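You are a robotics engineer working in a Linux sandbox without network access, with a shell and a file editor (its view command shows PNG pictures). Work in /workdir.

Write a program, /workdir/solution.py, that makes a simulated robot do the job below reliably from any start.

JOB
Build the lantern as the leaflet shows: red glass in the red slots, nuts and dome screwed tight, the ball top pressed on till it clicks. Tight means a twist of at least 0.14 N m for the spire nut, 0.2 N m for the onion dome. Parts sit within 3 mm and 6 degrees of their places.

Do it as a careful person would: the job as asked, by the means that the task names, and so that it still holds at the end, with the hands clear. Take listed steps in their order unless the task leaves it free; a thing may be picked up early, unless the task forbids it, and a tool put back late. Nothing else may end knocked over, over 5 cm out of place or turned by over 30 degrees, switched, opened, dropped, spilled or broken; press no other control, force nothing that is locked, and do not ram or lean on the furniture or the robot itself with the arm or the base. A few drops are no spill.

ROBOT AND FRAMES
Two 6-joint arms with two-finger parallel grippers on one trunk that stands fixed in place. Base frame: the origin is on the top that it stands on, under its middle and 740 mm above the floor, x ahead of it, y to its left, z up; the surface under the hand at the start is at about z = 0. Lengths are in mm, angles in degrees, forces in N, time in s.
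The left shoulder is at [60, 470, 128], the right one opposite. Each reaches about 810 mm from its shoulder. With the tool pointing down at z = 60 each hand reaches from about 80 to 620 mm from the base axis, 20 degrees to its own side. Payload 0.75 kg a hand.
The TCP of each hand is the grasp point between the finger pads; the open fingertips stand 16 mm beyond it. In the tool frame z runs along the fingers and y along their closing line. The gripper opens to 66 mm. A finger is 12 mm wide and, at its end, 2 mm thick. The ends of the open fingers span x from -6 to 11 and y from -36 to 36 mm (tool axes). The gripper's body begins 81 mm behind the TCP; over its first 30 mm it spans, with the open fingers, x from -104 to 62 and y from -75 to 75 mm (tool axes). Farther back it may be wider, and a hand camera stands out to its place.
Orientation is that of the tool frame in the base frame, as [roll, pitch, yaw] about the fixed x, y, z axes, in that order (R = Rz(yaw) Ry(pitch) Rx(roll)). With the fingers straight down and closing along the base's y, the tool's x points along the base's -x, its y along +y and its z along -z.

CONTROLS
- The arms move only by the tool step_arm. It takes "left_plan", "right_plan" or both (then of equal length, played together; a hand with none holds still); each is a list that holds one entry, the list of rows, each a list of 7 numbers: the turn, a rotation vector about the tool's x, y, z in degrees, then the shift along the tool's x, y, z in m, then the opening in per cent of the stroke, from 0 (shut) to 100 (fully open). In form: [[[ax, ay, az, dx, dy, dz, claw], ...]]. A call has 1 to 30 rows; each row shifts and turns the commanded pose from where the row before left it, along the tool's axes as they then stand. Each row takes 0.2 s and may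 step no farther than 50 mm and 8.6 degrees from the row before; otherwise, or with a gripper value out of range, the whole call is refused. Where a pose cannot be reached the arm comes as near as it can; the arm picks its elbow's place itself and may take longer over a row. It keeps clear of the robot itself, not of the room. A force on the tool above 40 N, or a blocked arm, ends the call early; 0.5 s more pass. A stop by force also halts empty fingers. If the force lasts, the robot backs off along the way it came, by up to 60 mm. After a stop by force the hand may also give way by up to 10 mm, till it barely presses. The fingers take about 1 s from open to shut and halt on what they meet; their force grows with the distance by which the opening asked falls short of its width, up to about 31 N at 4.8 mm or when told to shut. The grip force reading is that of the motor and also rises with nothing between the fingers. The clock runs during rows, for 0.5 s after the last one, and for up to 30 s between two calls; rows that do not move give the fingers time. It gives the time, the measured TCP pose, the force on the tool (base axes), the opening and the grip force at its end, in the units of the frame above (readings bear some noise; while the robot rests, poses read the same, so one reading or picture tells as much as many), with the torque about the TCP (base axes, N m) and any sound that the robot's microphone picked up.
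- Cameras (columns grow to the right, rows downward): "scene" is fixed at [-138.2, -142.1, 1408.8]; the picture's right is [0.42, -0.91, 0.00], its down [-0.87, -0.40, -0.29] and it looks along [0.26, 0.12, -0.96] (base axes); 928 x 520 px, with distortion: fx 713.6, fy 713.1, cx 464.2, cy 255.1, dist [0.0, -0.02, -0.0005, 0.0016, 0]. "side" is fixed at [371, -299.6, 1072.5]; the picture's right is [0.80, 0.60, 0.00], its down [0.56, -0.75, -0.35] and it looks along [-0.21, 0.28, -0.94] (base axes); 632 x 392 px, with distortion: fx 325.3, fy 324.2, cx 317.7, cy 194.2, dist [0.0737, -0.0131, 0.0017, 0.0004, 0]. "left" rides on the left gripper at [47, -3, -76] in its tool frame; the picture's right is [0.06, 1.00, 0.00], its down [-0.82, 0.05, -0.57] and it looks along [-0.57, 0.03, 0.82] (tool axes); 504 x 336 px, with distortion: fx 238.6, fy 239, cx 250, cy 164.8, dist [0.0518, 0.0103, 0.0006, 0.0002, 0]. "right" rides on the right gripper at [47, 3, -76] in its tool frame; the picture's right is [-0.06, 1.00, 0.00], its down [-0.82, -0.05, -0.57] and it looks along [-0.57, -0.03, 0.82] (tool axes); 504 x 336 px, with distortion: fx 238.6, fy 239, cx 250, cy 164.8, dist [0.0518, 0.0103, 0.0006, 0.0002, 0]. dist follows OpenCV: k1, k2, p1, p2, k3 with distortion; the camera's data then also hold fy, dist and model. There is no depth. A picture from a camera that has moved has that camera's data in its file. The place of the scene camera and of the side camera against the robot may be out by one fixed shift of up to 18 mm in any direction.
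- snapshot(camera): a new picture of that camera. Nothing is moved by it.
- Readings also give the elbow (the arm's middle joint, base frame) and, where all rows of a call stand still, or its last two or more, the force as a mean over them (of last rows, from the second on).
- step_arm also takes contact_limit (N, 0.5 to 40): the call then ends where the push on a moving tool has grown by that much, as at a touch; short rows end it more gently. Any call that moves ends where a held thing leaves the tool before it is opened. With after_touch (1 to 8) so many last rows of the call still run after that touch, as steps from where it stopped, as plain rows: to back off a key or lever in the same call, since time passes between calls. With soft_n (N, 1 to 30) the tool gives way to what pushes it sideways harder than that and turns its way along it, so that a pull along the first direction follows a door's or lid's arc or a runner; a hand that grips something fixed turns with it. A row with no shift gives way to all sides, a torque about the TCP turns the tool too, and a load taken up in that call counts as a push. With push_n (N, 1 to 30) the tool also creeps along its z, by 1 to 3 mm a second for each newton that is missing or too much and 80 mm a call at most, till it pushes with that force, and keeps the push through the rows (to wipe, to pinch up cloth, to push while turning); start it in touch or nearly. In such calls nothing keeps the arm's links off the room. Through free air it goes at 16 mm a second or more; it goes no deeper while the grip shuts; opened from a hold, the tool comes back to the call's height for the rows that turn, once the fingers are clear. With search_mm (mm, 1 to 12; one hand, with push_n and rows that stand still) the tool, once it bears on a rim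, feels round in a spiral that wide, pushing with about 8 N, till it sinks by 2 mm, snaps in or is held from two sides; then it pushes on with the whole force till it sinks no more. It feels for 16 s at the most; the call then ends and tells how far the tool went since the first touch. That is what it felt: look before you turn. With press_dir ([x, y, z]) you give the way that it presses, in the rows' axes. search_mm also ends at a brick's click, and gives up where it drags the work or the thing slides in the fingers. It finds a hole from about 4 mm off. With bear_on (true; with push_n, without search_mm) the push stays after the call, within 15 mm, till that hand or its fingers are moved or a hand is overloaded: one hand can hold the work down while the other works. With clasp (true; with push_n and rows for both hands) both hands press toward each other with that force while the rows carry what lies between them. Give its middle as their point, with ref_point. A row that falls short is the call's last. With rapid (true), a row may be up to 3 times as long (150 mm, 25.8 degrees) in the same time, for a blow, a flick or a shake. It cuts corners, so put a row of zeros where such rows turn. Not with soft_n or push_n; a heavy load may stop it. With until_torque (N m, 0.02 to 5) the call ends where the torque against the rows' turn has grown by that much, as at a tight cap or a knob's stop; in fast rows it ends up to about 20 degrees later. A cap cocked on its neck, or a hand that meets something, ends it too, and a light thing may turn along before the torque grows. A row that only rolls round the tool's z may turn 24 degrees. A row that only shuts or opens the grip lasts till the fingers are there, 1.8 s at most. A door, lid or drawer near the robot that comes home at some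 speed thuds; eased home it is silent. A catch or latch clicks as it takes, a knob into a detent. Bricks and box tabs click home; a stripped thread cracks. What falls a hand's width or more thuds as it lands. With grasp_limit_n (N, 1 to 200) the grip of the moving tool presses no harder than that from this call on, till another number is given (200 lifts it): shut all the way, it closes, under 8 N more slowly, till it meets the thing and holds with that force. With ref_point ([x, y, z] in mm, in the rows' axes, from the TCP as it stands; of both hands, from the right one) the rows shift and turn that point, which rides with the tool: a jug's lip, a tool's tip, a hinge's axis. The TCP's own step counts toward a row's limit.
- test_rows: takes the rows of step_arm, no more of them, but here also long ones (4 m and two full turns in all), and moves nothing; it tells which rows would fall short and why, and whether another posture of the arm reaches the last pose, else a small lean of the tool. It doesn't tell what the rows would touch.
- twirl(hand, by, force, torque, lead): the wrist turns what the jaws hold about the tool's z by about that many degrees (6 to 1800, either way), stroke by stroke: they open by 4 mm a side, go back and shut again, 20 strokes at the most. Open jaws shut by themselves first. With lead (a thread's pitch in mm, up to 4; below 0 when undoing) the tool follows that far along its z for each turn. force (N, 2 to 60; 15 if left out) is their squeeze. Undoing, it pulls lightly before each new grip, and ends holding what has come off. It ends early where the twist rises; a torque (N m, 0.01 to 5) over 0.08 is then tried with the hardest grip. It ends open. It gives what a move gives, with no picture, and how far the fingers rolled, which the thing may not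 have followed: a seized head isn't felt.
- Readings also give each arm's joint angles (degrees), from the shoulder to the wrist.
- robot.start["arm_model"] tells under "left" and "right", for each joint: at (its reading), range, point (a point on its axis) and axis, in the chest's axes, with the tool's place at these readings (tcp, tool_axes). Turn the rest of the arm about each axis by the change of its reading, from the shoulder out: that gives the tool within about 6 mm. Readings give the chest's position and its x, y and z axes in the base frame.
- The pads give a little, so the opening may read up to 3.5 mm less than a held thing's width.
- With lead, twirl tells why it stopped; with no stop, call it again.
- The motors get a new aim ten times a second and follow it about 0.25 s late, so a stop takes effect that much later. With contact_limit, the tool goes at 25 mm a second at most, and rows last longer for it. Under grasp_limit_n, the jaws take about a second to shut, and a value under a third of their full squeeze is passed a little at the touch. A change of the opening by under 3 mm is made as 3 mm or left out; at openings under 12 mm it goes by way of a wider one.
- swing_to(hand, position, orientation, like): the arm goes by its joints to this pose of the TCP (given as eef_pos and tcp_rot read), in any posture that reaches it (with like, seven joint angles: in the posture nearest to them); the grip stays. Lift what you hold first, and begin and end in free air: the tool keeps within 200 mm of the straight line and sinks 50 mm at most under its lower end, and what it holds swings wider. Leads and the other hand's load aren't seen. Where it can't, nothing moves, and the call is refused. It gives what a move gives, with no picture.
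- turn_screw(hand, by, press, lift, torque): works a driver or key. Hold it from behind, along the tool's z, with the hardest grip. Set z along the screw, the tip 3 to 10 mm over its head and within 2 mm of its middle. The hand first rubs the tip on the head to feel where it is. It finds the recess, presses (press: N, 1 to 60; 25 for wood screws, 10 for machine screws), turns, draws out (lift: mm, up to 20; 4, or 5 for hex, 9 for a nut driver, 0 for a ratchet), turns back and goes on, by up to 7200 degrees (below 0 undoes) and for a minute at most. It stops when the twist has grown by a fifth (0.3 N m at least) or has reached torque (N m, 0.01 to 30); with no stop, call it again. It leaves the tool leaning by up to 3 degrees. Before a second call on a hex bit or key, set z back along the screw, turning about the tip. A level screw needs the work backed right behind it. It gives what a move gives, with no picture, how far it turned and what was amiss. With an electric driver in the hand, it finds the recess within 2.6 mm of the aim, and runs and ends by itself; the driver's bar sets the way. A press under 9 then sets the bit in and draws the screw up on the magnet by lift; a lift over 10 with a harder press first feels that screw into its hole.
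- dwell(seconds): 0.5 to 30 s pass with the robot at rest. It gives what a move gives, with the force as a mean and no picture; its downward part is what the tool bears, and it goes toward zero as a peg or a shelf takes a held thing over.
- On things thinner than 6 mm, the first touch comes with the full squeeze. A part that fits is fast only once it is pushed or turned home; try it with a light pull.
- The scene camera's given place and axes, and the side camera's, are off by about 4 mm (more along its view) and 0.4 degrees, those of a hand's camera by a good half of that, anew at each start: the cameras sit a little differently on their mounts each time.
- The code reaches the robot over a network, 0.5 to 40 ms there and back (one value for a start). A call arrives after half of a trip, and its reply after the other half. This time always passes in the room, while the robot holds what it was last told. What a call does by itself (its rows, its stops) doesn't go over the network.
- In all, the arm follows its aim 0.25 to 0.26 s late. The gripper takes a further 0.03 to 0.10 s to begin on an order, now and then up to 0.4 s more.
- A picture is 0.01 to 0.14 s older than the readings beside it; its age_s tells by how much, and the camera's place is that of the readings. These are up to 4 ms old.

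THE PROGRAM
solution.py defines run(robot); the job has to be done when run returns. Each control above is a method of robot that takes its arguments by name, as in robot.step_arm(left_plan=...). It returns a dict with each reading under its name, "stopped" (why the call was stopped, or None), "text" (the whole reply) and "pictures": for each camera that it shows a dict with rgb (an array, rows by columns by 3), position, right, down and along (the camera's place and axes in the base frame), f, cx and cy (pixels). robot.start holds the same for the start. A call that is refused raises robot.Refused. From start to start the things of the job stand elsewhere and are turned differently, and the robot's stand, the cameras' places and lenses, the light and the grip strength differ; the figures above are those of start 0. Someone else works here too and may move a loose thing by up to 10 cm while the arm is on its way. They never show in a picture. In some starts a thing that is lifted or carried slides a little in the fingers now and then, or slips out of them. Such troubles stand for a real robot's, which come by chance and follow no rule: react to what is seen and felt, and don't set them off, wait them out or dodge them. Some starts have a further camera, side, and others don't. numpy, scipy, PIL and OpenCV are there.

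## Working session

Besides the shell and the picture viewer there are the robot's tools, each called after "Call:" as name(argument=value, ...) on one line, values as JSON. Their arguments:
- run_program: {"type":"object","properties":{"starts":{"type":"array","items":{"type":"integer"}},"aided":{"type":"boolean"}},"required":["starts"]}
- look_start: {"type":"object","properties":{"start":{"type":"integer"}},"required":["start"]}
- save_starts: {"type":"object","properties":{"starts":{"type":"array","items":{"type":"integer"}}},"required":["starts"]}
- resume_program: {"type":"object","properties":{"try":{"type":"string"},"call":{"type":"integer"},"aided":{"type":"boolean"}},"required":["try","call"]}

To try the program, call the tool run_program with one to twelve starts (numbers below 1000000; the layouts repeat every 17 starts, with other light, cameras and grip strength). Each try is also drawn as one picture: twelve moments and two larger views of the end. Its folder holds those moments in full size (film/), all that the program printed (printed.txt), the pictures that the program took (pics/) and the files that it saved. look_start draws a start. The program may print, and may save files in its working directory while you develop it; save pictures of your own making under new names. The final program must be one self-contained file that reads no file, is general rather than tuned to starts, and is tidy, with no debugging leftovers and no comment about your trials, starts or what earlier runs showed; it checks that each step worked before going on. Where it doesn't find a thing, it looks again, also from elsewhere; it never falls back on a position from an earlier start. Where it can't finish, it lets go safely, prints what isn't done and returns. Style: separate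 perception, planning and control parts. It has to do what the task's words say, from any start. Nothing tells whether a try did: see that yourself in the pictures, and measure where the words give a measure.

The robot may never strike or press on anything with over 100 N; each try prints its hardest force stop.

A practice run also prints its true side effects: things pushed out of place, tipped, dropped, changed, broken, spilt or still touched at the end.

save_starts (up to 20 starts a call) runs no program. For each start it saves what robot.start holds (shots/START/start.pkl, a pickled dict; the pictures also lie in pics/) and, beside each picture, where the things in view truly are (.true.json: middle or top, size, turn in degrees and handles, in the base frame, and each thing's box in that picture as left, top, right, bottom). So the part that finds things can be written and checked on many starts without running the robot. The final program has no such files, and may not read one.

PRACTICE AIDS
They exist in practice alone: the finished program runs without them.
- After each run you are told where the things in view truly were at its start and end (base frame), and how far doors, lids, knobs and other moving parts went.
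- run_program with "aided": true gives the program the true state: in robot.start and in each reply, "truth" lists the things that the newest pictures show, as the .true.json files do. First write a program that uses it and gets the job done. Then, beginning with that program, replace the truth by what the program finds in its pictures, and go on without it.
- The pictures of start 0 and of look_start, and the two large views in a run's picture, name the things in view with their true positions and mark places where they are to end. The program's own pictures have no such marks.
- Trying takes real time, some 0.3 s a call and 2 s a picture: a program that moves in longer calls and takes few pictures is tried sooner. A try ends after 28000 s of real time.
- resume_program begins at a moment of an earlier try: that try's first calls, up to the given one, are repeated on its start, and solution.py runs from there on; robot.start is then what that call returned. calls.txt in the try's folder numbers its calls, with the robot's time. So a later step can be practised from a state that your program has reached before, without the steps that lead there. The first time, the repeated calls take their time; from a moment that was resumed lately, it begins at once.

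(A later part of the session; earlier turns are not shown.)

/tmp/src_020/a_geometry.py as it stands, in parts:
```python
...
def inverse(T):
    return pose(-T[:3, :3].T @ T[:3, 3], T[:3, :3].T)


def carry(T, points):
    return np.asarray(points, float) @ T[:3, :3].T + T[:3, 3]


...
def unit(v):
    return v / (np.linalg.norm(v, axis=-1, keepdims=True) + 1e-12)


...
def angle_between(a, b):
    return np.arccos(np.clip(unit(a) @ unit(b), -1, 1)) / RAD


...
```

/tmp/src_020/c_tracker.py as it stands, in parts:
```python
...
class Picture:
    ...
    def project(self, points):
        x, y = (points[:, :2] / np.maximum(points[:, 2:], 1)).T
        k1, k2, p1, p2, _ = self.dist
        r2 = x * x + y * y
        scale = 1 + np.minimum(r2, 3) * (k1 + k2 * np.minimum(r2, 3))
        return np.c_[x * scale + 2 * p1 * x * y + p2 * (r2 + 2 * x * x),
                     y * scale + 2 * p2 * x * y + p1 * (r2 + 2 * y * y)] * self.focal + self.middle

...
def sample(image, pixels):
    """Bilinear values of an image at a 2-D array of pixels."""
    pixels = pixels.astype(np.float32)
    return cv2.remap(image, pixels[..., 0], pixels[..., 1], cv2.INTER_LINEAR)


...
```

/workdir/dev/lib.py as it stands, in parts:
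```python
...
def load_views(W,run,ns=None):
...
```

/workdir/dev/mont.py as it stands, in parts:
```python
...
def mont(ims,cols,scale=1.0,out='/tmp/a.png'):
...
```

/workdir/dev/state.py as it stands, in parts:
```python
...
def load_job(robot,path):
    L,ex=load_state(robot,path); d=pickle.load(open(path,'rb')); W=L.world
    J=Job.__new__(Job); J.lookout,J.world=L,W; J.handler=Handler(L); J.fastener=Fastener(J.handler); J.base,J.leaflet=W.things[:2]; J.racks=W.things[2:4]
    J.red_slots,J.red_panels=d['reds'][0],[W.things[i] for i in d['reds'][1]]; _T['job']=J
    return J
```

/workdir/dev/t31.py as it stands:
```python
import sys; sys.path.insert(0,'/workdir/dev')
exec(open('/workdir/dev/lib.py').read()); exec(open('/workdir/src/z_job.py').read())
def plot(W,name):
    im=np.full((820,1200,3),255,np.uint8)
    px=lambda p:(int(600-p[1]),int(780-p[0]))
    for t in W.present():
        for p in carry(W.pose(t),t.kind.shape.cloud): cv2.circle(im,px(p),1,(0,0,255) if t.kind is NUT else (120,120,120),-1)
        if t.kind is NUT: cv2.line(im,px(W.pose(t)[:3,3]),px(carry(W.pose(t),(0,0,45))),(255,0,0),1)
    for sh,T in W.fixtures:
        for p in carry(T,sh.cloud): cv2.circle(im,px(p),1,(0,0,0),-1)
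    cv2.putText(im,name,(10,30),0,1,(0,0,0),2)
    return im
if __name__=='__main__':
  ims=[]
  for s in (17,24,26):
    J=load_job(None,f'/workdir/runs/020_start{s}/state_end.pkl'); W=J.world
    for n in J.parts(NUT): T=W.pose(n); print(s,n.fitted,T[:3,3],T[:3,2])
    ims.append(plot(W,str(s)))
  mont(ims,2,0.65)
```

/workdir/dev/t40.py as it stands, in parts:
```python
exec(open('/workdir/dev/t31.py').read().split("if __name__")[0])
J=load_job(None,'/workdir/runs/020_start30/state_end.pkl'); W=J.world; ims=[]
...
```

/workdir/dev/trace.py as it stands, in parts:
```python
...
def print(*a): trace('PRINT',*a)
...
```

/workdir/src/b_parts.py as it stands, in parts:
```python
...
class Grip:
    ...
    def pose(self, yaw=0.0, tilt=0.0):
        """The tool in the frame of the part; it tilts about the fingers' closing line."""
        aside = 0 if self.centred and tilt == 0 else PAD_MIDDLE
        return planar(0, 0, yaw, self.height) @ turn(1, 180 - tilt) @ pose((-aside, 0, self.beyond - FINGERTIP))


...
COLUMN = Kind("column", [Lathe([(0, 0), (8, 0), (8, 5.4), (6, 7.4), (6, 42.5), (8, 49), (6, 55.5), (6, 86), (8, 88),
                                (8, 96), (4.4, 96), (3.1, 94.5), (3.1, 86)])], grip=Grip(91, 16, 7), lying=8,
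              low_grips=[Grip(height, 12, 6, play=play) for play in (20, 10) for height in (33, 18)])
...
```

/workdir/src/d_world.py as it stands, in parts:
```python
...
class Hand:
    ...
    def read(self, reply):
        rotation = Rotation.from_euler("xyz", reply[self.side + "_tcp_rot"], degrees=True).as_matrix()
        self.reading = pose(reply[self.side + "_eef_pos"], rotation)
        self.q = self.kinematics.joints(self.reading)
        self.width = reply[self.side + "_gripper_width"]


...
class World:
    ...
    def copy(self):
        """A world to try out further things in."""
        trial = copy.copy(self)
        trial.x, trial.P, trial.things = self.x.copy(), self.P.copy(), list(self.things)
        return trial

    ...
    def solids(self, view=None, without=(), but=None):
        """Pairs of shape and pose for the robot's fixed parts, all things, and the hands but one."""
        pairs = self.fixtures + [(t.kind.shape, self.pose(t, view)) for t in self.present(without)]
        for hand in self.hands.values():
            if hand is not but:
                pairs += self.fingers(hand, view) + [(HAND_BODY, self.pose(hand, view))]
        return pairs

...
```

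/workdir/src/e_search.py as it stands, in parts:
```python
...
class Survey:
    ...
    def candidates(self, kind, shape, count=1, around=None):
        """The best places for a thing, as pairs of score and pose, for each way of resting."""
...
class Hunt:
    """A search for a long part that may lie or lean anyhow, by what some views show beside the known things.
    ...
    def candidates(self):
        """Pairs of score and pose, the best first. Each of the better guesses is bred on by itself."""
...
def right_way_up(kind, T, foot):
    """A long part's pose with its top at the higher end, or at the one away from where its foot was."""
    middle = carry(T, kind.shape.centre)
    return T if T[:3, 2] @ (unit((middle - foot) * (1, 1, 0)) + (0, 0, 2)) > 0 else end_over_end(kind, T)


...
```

View /tmp/a.png

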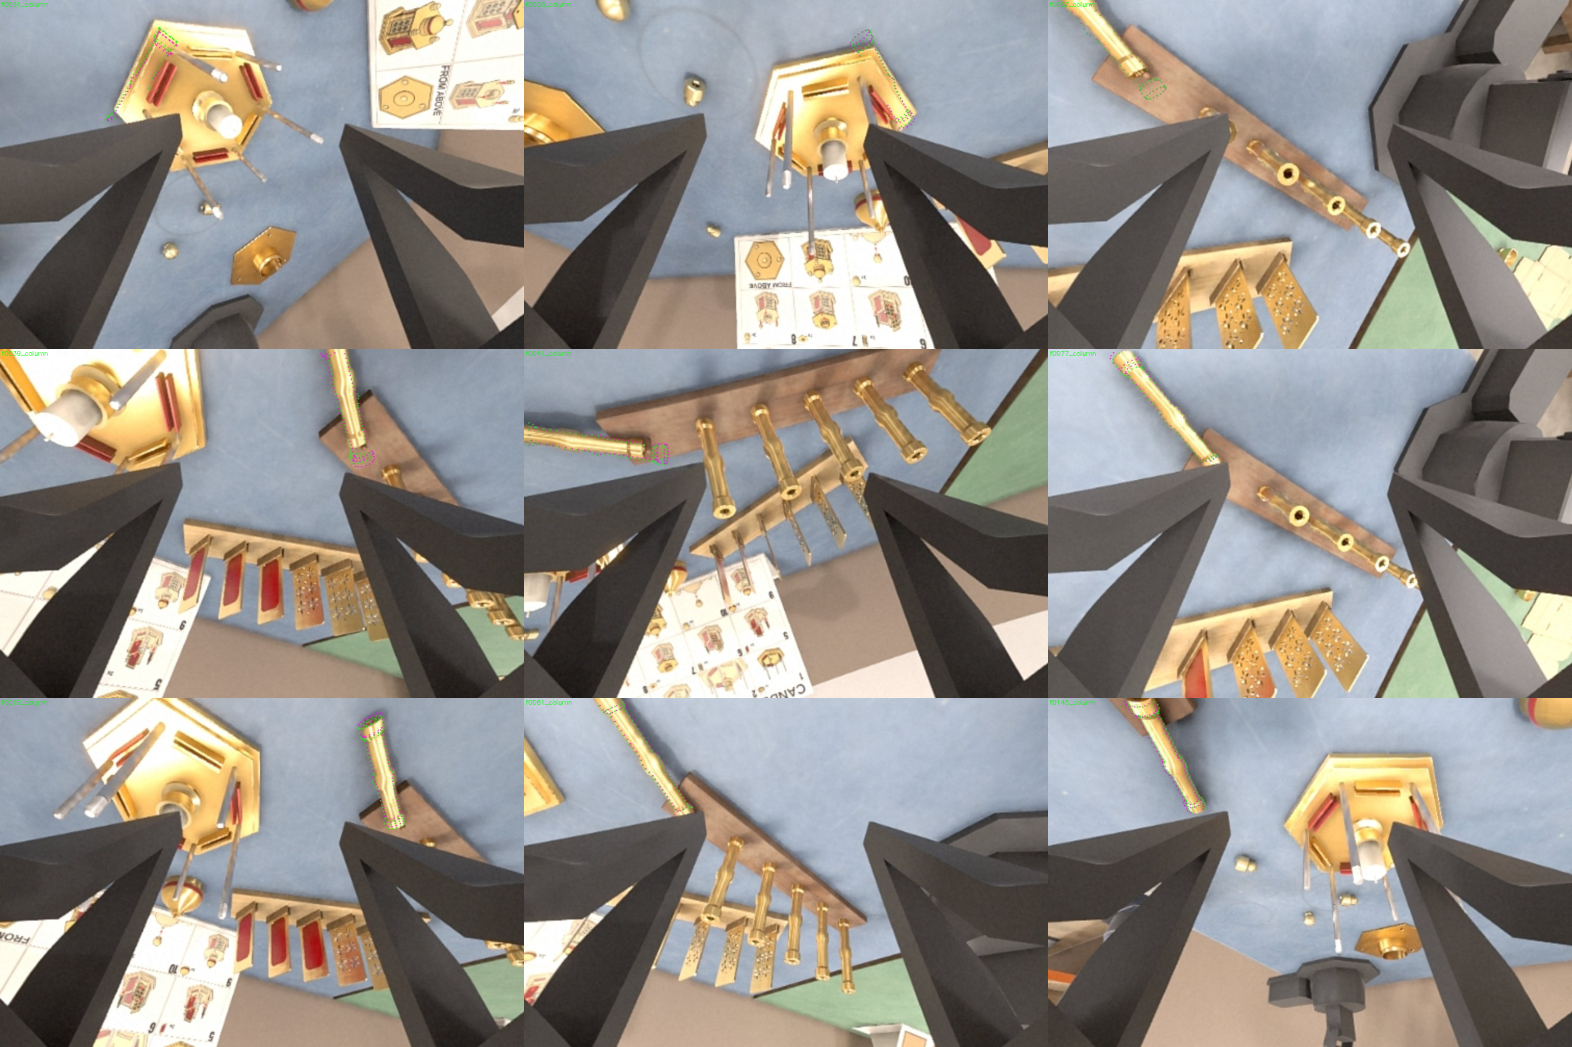

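```bash
cd /workdir; cat > dev/t41.py <<'EOF'
exec(open('/workdir/dev/t31.py').read().split("if __name__")[0])
J=load_job(None,'/workdir/runs/021_start23/state_end.pkl'); W=J.world; ims=[]
V=load_views(W,'021_start23',[77,79,81,89,91,93,141,143,145]); print(list(V))
c=np.array([175,118.]); s,T=Hunt(W,list(V.values()),COLUMN,(c-70,c+70)).candidates()[0]; T=right_way_up(COLUMN,T,np.array([197,171,0])); print(s,T)
for v in V.values():
    C=W.pose(v.hand.camera,v); m=carry(T,(0,0,48)); a=T[:3,2]; l=unit(np.cross(a,m-C[:3,3]))
    xs,zs=np.meshgrid(np.arange(-14,14,1/6),np.arange(106,-10,-1/6)); P=T[:3,3]+np.outer(xs.ravel(),l)+np.outer(zs.ravel(),a)
    im=sample(v.picture.rgb,v.picture.project(carry(inverse(C),P)).reshape(*xs.shape,2))[...,::-1].copy()
    for sg in(-1,1): cv2.polylines(im,[np.array([((14+sg*r)*6,(106-z)*6) for r,z in COLUMN.shape.solids[0].profile[:10]]).astype(np.int32)],False,(255,0,255),1)
    cv2.putText(im,'%d %.0f'%(v.n,angle_between(a,m-C[:3,3])),(3,12),0,0.4,(0,0,0),1); ims.append(im)
mont(ims,9,1.0)
EOF
export OMP_NUM_THREADS=1 OPENBLAS_NUM_THREADS=1; time python3 dev/t41.py; python3 - <<'EOF'
import json
for t in json.load(open('/workdir/shots/0/pics/000_scene.true.json'))['things']:
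    if any(k in t['name'] for k in('column','candle','ball')): print(t)
EOF
```

```text
[]
nan [[ -0.03  -0.88   0.47 168.43]
 [  0.05  -0.47  -0.88  76.21]
 [  1.     0.     0.06  54.21]
 [  0.     0.     0.     1.  ]]
{'name': 'candle socket', 'centre': [166.0, 47.0, 14.0], 'size': [36.0, 36.0, 28.0], 'yaw': 5.0, 'tilt': 0, 'foot_top_z': [0.0, 28.0], 'box': [432, 273, 450, 292]}
{'name': 'short candle', 'centre': [419.0, -112.0, 29.0], 'size': [22.0, 22.0, 57.0], 'yaw': 112.0, 'tilt': 0, 'foot_top_z': [0.0, 57.0]}
{'name': 'lantern column', 'centre': [184.0, 370.0, 60.0], 'size': [16.0, 16.0, 96.0], 'yaw': -110.0, 'tilt': 0, 'foot_top_z': [12.0, 108.0], 'box': [289, 190, 308, 214]}
{'name': 'lantern column', 'centre': [167.0, 323.0, 60.0], 'size': [16.0, 16.0, 96.0], 'yaw': -110.0, 'tilt': 0, 'foot_top_z': [12.0, 108.0], 'box': [307, 207, 324, 230]}
{'name': 'lantern column', 'centre': [150.0, 276.0, 60.0], 'size': [16.0, 16.0, 96.0], 'yaw': -110.0, 'tilt': 0, 'foot_top_z': [12.0, 108.0], 'box': [324, 224, 340, 247]}
{'name': 'lantern column', 'centre': [133.0, 229.0, 60.0], 'size': [16.0, 16.0, 96.0], 'yaw': -110.0, 'tilt': 0, 'foot_top_z': [12.0, 108.0], 'box': [342, 242, 357, 263]}
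{'name': 'lantern column', 'centre': [116.0, 182.0, 60.0], 'size': [16.0, 16.0, 96.0], 'yaw': -110.0, 'tilt': 0, 'foot_top_z': [12.0, 108.0], 'box': [359, 259, 374, 280]}
{'name': 'lantern column', 'centre': [99.0, 135.0, 60.0], 'size': [16.0, 16.0, 96.0], 'yaw': -110.0, 'tilt': 0, 'foot_top_z': [12.0, 108.0], 'box': [378, 278, 391, 298]}/workdir/src/e_search.py:185: RuntimeWarning: invalid value encountered in scalar divide
  found.append((-score / len(self.sources), middle, T))
Traceback (most recent call last):
  File "/workdir/dev/t41.py", line 11, in <module>
    mont(ims,9,1.0)
    ~~~~^^^^^^^^^^^
  File "/workdir/dev/mont.py", line 5, in mont
    h=max(i.shape[0] for i in ims);w=max(i.shape[1] for i in ims)
ValueError: max() iterable argument is empty

real	0m0.453s
user	0m0.388s
sys	0m0.047s
```

View /tmp/a.png

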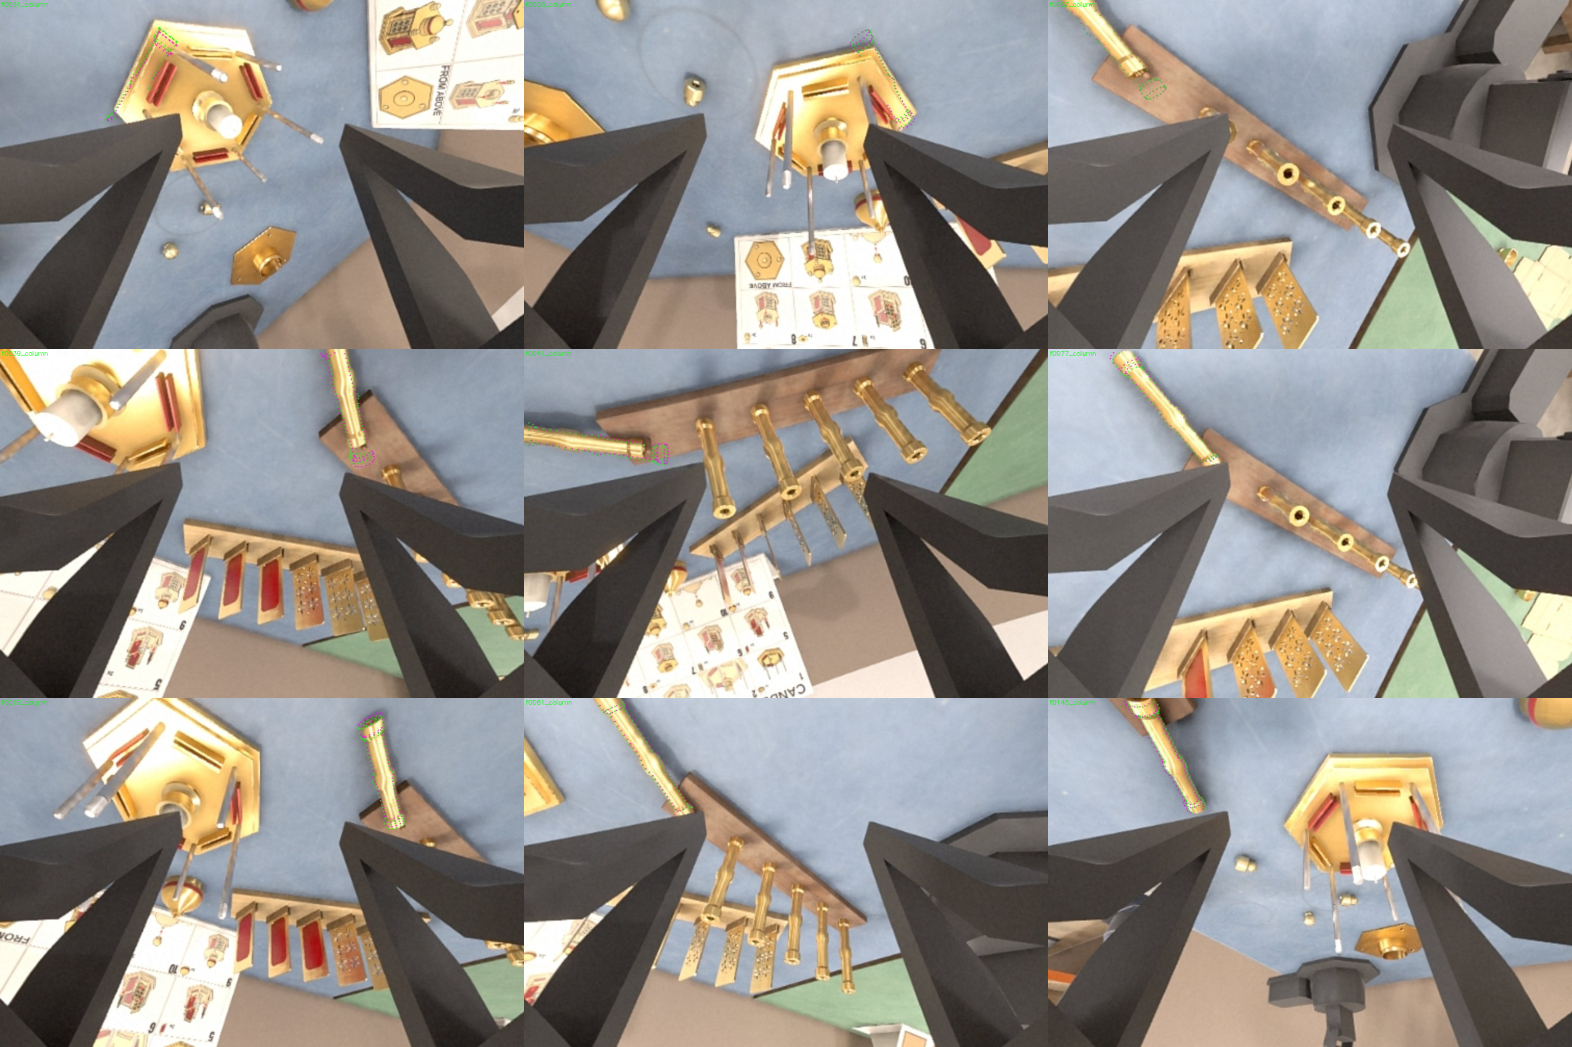

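```bash
cd /workdir; wc -l src/*.py; ls; ls dev; cat src/a_geometry.py src/b_parts.py
```

```text
   255 src/a_geometry.py
   120 src/b_parts.py
   192 src/c_tracker.py
   252 src/d_world.py
   295 src/e_search.py
   335 src/f_planner.py
   211 src/g_control.py
   289 src/h_lookout.py
   238 src/i_handling.py
   119 src/j_fastening.py
   219 src/z_job.py
  2525 total
dev
pics
runs
shots
solution.py
src
start0
an1.py
an2.py
ba0.py
build.py
drop.py
ed.py
fake.py
kin0.py
lib.py
mkresume.py
mont.py
names.py
plansim.py
state.py
t1.py
t10.py
t11.py
t12.py
t13.py
t14.py
t15.py
t16.py
t17.py
t18.py
t19.py
t2.py
t20.py
t21.py
t22.py
t23.py
t24.py
t25.py
t26.py
t27.py
t28.py
t29.py
t3.py
t30.py
t31.py
t32.py
t33.py
t34.py
t35.py
t36.py
t37.py
t38.py
t39.py
t4.py
t40.py
t41.py
t5.py
t6.py
t7.py
t8.py
t9.py
top.py
trace.py
x1.py
x2.py
x3.py
x4.py
x5.py
x6.py
x7.py
xc.py
zoom.py
"""Builds the candle lantern with two arms and their hand cameras.

Lengths are in mm and angles in degrees. A pose is a 4 x 4 matrix; a twist is a shift (3)
followed by a rotation vector (3).
"""
import copy
import itertools
from functools import cached_property, lru_cache

import cv2
import numpy as np
from scipy.spatial import ConvexHull, cKDTree
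from scipy.spatial.transform import Rotation

RAD = np.pi / 180


# ======================================================================================
# Geometry
# ======================================================================================

def pose(shift=(0, 0, 0), rotation=None):
    T = np.eye(4)
    T[:3, 3] = shift
    if rotation is not None:
        T[:3, :3] = rotation
    return T


def turn(axis, angle):
    """The pose that turns about the axis 0 (x), 1 (y) or 2 (z)."""
    T = np.eye(4)
    i, j = (axis + 1) % 3, (axis + 2) % 3
    T[i, i] = T[j, j] = np.cos(angle * RAD)
    T[j, i] = np.sin(angle * RAD)
    T[i, j] = -T[j, i]
    return T


def planar(x, y, yaw=0.0, z=0.0):
    return pose((x, y, z)) @ turn(2, yaw)


def inverse(T):
    return pose(-T[:3, :3].T @ T[:3, 3], T[:3, :3].T)


def carry(T, points):
    return np.asarray(points, float) @ T[:3, :3].T + T[:3, 3]


def from_twist(twist):
    return pose(twist[:3], cv2.Rodrigues(np.asarray(twist[3:], float) * RAD)[0])


def to_twist(T):
    return np.r_[T[:3, 3], Rotation.from_matrix(T[:3, :3]).as_rotvec(degrees=True)]


def adjoint(T):
    """The matrix that takes a twist about the frame T to the same twist about the frame that T is given in."""
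    A = np.kron(np.eye(2), T[:3, :3])
    A[:3, 3:] = np.cross(T[:3, 3], T[:3, :3].T).T * RAD
    return A


def unit(v):
    return v / (np.linalg.norm(v, axis=-1, keepdims=True) + 1e-12)


def heading(v):
    return np.arctan2(v[1], v[0]) / RAD


def wrap(angle, period=360.0):
    return (angle + period / 2) % period - period / 2


def angle_between(a, b):
    return np.arccos(np.clip(unit(a) @ unit(b), -1, 1)) / RAD


def polar(radius, angle, z=0.0):
    return np.array([radius * np.cos(angle * RAD), radius * np.sin(angle * RAD), z])


def lifted(T, height):
    return pose((0, 0, height)) @ T


class Block:
    """A convex solid with flat faces, given by its corners."""

    def __init__(self, corners, weight=1.0):
        self.corners = np.asarray(corners, float)
        self.weight = weight
        hull = ConvexHull(self.corners)
        self.planes = np.unique(hull.equations.round(5), axis=0)
        self.triangles = self.corners[hull.simplices]
        self.edges = []
        for face, neighbours in enumerate(hull.neighbors):
            for k, other in enumerate(neighbours):
                n1, n2 = hull.equations[face, :3], hull.equations[other, :3]
                if other > face and n1 @ n2 < 0.99:
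                    a, b = self.corners[np.delete(hull.simplices[face], k)]
                    self.edges.append((a, b, n1, n2))

    def moved(self, T):
        return Block(carry(T, self.corners), self.weight)

    def surface(self, spacing):
        points = []
        for a, b, c in self.triangles:
            steps = np.linspace(0, 1, 2 + int(np.linalg.norm([b - a, c - b, a - c], axis=1).max() / spacing))
            u, v = np.meshgrid(steps, steps)
            points.append(a + np.outer(u[u + v < 1.001], b - a) + np.outer(v[u + v < 1.001], c - a))
        return np.vstack(points)

    def edge_samples(self, eye, pitch):
        """Rows of point, tangent, outward direction and outline flag, for the edges seen from the eye."""
        rows = []
        for a, b, n1, n2 in self.edges:
            front1, front2 = n1 @ (eye - a) > 0, n2 @ (eye - a) > 0
            if front1 or front2:
                rows.append(line_samples(a, b, n1 + n2, front1 != front2, eye, pitch))
        return rows


class Lathe:
    """A turned solid about an upright axis; the profile (radius, z) runs up the outside."""

    def __init__(self, profile, at=(0, 0, 0), weight=1.0):
        self.profile = np.asarray(profile, float)
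        self.at = np.asarray(at, float)
        self.weight = weight
        step = np.diff(self.profile, axis=0)
        self.normals = unit(np.c_[step[:, 1], -step[:, 0]])
        self.cones = np.array([[*self.at[:2], a[1] + self.at[2], b[1] + self.at[2], a[0], (b[0] - a[0]) / (b[1] - a[1])]
                               for a, b in zip(self.profile, self.profile[1:]) if b[1] > a[1]])

    def moved(self, T):
        return Lathe(self.profile, carry(T, self.at), self.weight)

    def surface(self, spacing):
        rings = [ring for a, b in zip(self.profile, self.profile[1:])
                 for ring in np.linspace(a, b, 2 + int(np.linalg.norm(b - a) / spacing))]
        return self.at + [polar(r, angle, z) for r, z in rings
                          for angle in np.linspace(0, 360, 5 + int(2 * np.pi * r / spacing))]

    def edge_samples(self, eye, pitch):
        rows = []
        for x, y, z0, z1, r0, slope in self.cones:
            away = eye[:2] - (x, y)
            cosine = (r0 + slope * (eye[2] - z0)) / (np.hypot(*away) + 1e-9)
            for side in (-1, 1) if abs(cosine) < 1 else ():
                out = polar(1, heading(away) + side * np.arccos(cosine) / RAD)
                a, b = (x, y, z0) + r0 * out, (x, y, z1) + (r0 + slope * (z1 - z0)) * out
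                rows.append(line_samples(a, b, out - (0, 0, slope), True, eye, pitch))
        for (r, z), n1, n2 in zip(self.profile[1:], self.normals, self.normals[1:]):
            centre = self.at + (0, 0, z)
            count = max(8, int(2 * np.pi * r / (pitch * np.linalg.norm(eye - centre))))
            angles = np.arange(count) * 2 * np.pi / count
            out = np.c_[np.cos(angles), np.sin(angles), np.zeros(count)]
            points = centre + r * out
            normals = [n[0] * out + (0, 0, n[1]) for n in (n1, n2)]
            front1, front2 = [np.sum(n * (eye - points), axis=1) > 0 for n in normals]
            outline = front1 != front2
            tangents = np.c_[-out[:, 1], out[:, 0], out[:, 2]]
            rows.append(np.c_[points, tangents, normals[0] + normals[1], outline][outline | (front1 & (n1 @ n2 < 0.75))])
        return rows


def line_samples(a, b, outward, outline, eye, pitch):
    count = int(np.linalg.norm(unit(a - eye) - unit(b - eye)) / pitch + 0.6)
    points = a + (b - a) * ((np.arange(count) + 0.5) / max(count, 1))[:, None]
    return np.c_[points, np.tile([*unit(b - a), *outward, outline], (count, 1))]


def box(xs, ys, zs, weight=1.0):
    return Block(list(itertools.product(xs, ys, zs)), weight)


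def hexagon(radius, zs, weight=1.0):
    return Block([polar(radius, 60 * k, z) for k in range(6) for z in zs], weight)


class Shape:
    """A rigid set of solids."""

    def __init__(self, solids):
        self.solids = list(solids)
        blocks = [s.planes for s in self.solids if isinstance(s, Block)]
        self.planes = np.vstack(blocks + [np.zeros((0, 4))])
        self.first_plane = np.cumsum([0] + [len(b) for b in blocks])[:-1]
        self.cones = np.vstack([s.cones for s in self.solids if isinstance(s, Lathe)] + [np.zeros((0, 6))])
        corners = [s.corners for s in self.solids if isinstance(s, Block)]
        corners += [[(x + r, y + r, z1), (x - r, y - r, z0)]
                    for x, y, z0, z1, r0, k in self.cones for r in [max(r0, r0 + k * (z1 - z0))]]
        low, high = np.vstack(corners).min(axis=0), np.vstack(corners).max(axis=0)
        self.low, self.high = low, high
        self.centre, self.radius = (low + high) / 2, np.linalg.norm(high - low) / 2

    @cached_property
    def cloud(self):
        """Points spread over the surface."""
        spacing = np.clip((self.radius / 60) ** 2, 3, 20)
        points = np.vstack([solid.surface(spacing) for solid in self.solids])
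        return points[np.unique((points / spacing).round(), axis=0, return_index=True)[1]]

    def contains(self, points):
        inside = np.zeros(len(points), bool)
        if len(self.planes):
            depths = points @ self.planes[:, :3].T + self.planes[:, 3]
            inside |= (np.maximum.reduceat(depths, self.first_plane, axis=1) <= 0).any(axis=1)
        for x, y, z0, z1, r0, slope in self.cones:
            z = points[:, 2]
            inside |= (z >= z0) & (z <= z1) & (np.hypot(points[:, 0] - x, points[:, 1] - y) <= r0 + slope * (z - z0))
        return inside

    def hit(self, eye, ends, reach=1.0, shrink=0.0):
        """Which of the rays from the eye through the ends meet a solid within reach times their length."""
        result, rays = np.zeros(len(ends), bool), ends - eye + 1e-9
        lengths, to_centre = np.sqrt(np.einsum("ij,ij->i", rays, rays)), self.centre - eye
        along = np.clip(rays @ to_centre / lengths, 0, reach * lengths)
        gaps = to_centre @ to_centre - along * (2 * rays @ to_centre / lengths - along)
        near = np.flatnonzero(gaps < (self.radius - min(shrink, 0)) ** 2)
        for first in range(0, len(near), 1000):
            result[near[first:first + 1000]] = self.meets(eye, rays[near[first:first + 1000]], reach, shrink)
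        return result

    def meets(self, eye, d, reach, shrink):
        met = np.zeros(len(d), bool)
        if len(self.planes):
            rate = d @ self.planes[:, :3].T
            t = -(self.planes[:, :3] @ eye + self.planes[:, 3] + shrink) / rate
            enter = np.maximum.reduceat(np.where(rate < 0, t, 0), self.first_plane, axis=1)
            leave = np.minimum.reduceat(np.where(rate > 0, t, reach), self.first_plane, axis=1)
            met |= (np.maximum(enter, 0) < np.minimum(leave, reach)).any(axis=1)
        if len(self.cones):
            x, y, z0, z1, r0, slope = self.cones.T
            dx, dy, dz = d.T[:, :, None]
            ta, tb = (z0 + shrink / 4 - eye[2]) / dz, (z1 - shrink / 4 - eye[2]) / dz
            enter, leave = np.maximum(np.minimum(ta, tb), 0), np.minimum(np.maximum(ta, tb), reach)
            ox, oy, r = eye[0] - x, eye[1] - y, r0 - shrink + slope * (eye[2] - z0)
            a = dx * dx + dy * dy - (slope * dz) ** 2
            b = ox * dx + oy * dy - r * slope * dz
            c = ox * ox + oy * oy - r * r
            nearest = np.clip(-b / np.maximum(a, 1e-9), enter, np.maximum(enter, leave))
            met |= ((enter < leave) & ((a * nearest + 2 * b) * nearest + c < 0)).any(axis=1)
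        return met

    def edge_samples(self, eye, pitch):
        rows = [np.c_[r, np.full(len(r), s.weight)] for s in self.solids if s.weight for r in s.edge_samples(eye, pitch)]
        return np.vstack(rows + [np.zeros((0, 11))])


# ======================================================================================
# The kit and the gripper
# ======================================================================================

PLATE_TOP, SLOT_TOP, COLUMN_TOP, ROOF_TOP = 16.0, 26.0, 112.0, 116.0
LONG_ROD, SHORT_ROD = 125.6, 91.4
DRUM_TOP, DOME_SEAT, NECK_TOP = 20.4, 23.0, 29.4
SHOULDER, SPIKE_TOP = 47.8, 55.6
ROD_CIRCLE = 62.25
SLOT_CIRCLE = ROD_CIRCLE * np.cos(30 * RAD)
RACK_TOP, RACK_PITCH, PEG = 12.0, 50.0, 20.0
FULL_OPENING, FINGERTIP, PAD_MIDDLE = 66.0, 16.0, 3.0
OVER_SHORT_PARTS, OVER_LONG_PARTS = 62.0, 115.0


class Grip:
    """A way to take a part.

    height: where the pads cross its axis. width: its width there. beyond: how far the fingertips go past that point.
    yaws: the turns about its axis at which it can be taken. play: how much wider the fingers open for it.
    centred: whether it has to lie on the tool's axis, to be screwed, rather than in the middle of the pads.
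    """

    def __init__(self, height, width, beyond, yaws=range(0, 360, 15), play=22.0, centred=False):
        self.height, self.width, self.beyond, self.yaws, self.centred = height, width, beyond, yaws, centred
        self.opening, self.release = min(width + play, FULL_OPENING), min(width + 12, FULL_OPENING)

    def pose(self, yaw=0.0, tilt=0.0):
        """The tool in the frame of the part; it tilts about the fingers' closing line."""
        aside = 0 if self.centred and tilt == 0 else PAD_MIDDLE
        return planar(0, 0, yaw, self.height) @ turn(1, 180 - tilt) @ pose((-aside, 0, self.beyond - FINGERTIP))


class Kind:
    """A kind of thing.

    period: the turn about its axis after which it looks the same; 0 for a round thing.
    lying: the height of its axis when it lies on its side.
    low_grips: for a long part, the grips that leave its top free for the other hand.
    """

    def __init__(self, name, solids, period=0, grip=None, lying=None, low_grips=()):
        self.name, self.shape, self.period, self.grip, self.lying = name, Shape(solids), period, grip, lying
        self.low_grips, self.is_long = low_grips, bool(low_grips)


def rod_place(k, z=0.0):
    """The place of a rod on the base; the even ones are long."""
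    return turn(2, 60 * k) @ pose((ROD_CIRCLE, 0, z))


def slot_place(k):
    return turn(2, 60 * k + 30) @ planar(SLOT_CIRCLE, 0, 90, PLATE_TOP)


def rack_place(k, yaw=0.0):
    return planar(RACK_PITCH * (k - 2.5), 0, yaw, RACK_TOP)


def slot_walls(T, gap):
    return [box((-20, 20), (side * gap, side * 4), (0, SLOT_TOP - PLATE_TOP), 0.6).moved(T) for side in (-1, 1)]


def base_solids():
    solids = [hexagon(85.6, (0, 8.5)), hexagon(80, (8.5, PLATE_TOP)),
              Lathe([(0, 16), (4.3, 16), (4.3, 21), (0, 21)], weight=0.2)]
    for k in range(6):
        top = SHORT_ROD if k % 2 else LONG_ROD
        solids.append(Lathe([(0, 16), (2.65, 16), (2.65, top - 0.7), (2, top), (0, top)]).moved(rod_place(k)))
        solids += slot_walls(slot_place(k), 2.4)
    return solids


def roof_solids():
    holes = [Lathe([(3.51, 3.99), (3.51, 4), (3.5, 4), (3.5, 0)]).moved(rod_place(k)) for k in (0, 2, 4)]
    return [hexagon(80.2, (0, 4)), Lathe([(0, 4), (27.8, 4), (27.8, DRUM_TOP), (0, DRUM_TOP)]),
            Lathe([(25.3, DRUM_TOP), (25.3, NECK_TOP), (0, NECK_TOP)], weight=0),
            Lathe([(23.11, NECK_TOP - 0.01), (23.11, NECK_TOP), (23.1, NECK_TOP), (23.1, 0)])] + holes


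BASE = Kind("base", base_solids(), 120)
LEAFLET = Kind("leaflet", [Block([(x, y, z) for x, z in ((-85, 0), (85, 0), (70, 270)) for y in (-210, 210)]),
                           box((-85, 110), (-212, 212), (0, 4))], 360)
COLUMN_RACK = Kind("column rack", [box((-150, 150), (-26, 26), (0, RACK_TOP))]
                   + [Lathe([(0, 0), (2.4, 0), (2.4, PEG), (0, PEG)], weight=0).moved(rack_place(k)) for k in range(6)], 180)
PANEL_RACK = Kind("panel rack", [box((-151, 151), (-34.5, 34.5), (0, RACK_TOP))]
                  + [wall for k in range(6) for wall in slot_walls(rack_place(k, 60), 2.9)], 180)
SOCKET = Kind("socket", [Lathe([(0, 0), (18, 0), (18, 2.8), (15.4, 7.6), (15.4, 27.5), (12.4, 27.5), (12.4, 12)])],
              grip=Grip(23, 30.6, 6))
CANDLE = Kind("candle", [Lathe([(0, 0), (10.9, 0), (10.9, 48), (0, 48)])], grip=Grip(39, 22, 7), lying=10.9)
COLUMN = Kind("column", [Lathe([(0, 0), (8, 0), (8, 5.4), (6, 7.4), (6, 42.5), (8, 49), (6, 55.5), (6, 86), (8, 88),
                                (8, 96), (4.4, 96), (3.1, 94.5), (3.1, 86)])], grip=Grip(91, 16, 7), lying=8,
              low_grips=[Grip(height, 12, 6, play=play) for play in (20, 10) for height in (33, 18)])
PANEL = Kind("panel", [Block([(side * x, y, z) for side in (-1, 1) for y in (-1.2, 1.2)
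                              for x, z in ((20.3, 0), (22.3, 2), (22.3, 92), (20.3, 94))])], 180, Grip(83, 2.4, 9, (0, 180)), 1.2,
             low_grips=[Grip(40, 2.4, -8, (0, 180))] + [Grip(height, 44.6, 5, (90, 270), play)
                                                        for play in (18, 8) for height in (44, 28, 12)])
ROOF = Kind("roof", roof_solids(), 120, Grip(13, 56.4, 7))
NUT = Kind("nut", [Lathe([(0, 0), (9.5, 0), (9.5, 12), (4.3, 15.6), (5.8, 17.6), (6.55, 20.4), (5.7, 23.3), (0.5, 27),
                          (0, 27)])], grip=Grip(8, 19, 5, centred=True), lying=9.5)
DOME = Kind("dome", [Lathe([(0, 0), (29.3, 0), (29.3, 8.6), (29.9, 14), (28.7, 20.1), (25.1, 27), (17.3, 34), (10.1, 40.8),
                            (7, SHOULDER), (2.1, SHOULDER), (2.1, SPIKE_TOP), (0, SPIKE_TOP)])],
            grip=Grip(12, 59, 8, centred=True))
BALL = Kind("ball", [Lathe([(0, 0), (6.8, 0)] + [(10 * np.cos(a * RAD), 12 + 10 * np.sin(a * RAD))
                                                 for a in range(-45, 91, 15)])], grip=Grip(12, 20, 7))


def finger_solids(side):
    """One finger with the gripper shut, in the tool frame."""
    blade = [(x, y, FINGERTIP) for x in (-2, 8) for y in (0, 2)] + [(x, y, -50) for x in (-23, 20) for y in (3, 36)]
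    knuckle = itertools.product((-23, 32), (2, 30), (-81, -52))
    return [Block(np.array(list(points)) * (1, side, 1), weight) for points, weight in ((blade, 1), (knuckle, 0))]


FINGERS = {side: Shape(finger_solids(side)) for side in (-1, 1)}
HAND_BODY = Shape([box((-25, 35), (-75, 75), (-111, -81)), box((30, 63), (-22, 22), (-111, -70)),
                   box((-109, -25), (-23, 23), (-130, -94)), box((-40, 45), (-38, 38), (-220, -104))])
POLE = Shape([Lathe([(0, 0), (54, 0), (54, 50), (32, 70), (32, 600), (0, 600)])])
ARM_FOOT = Shape([Lathe([(0, 0), (108, 0), (108, 22), (70, 24), (70, 170), (0, 170)])])
```

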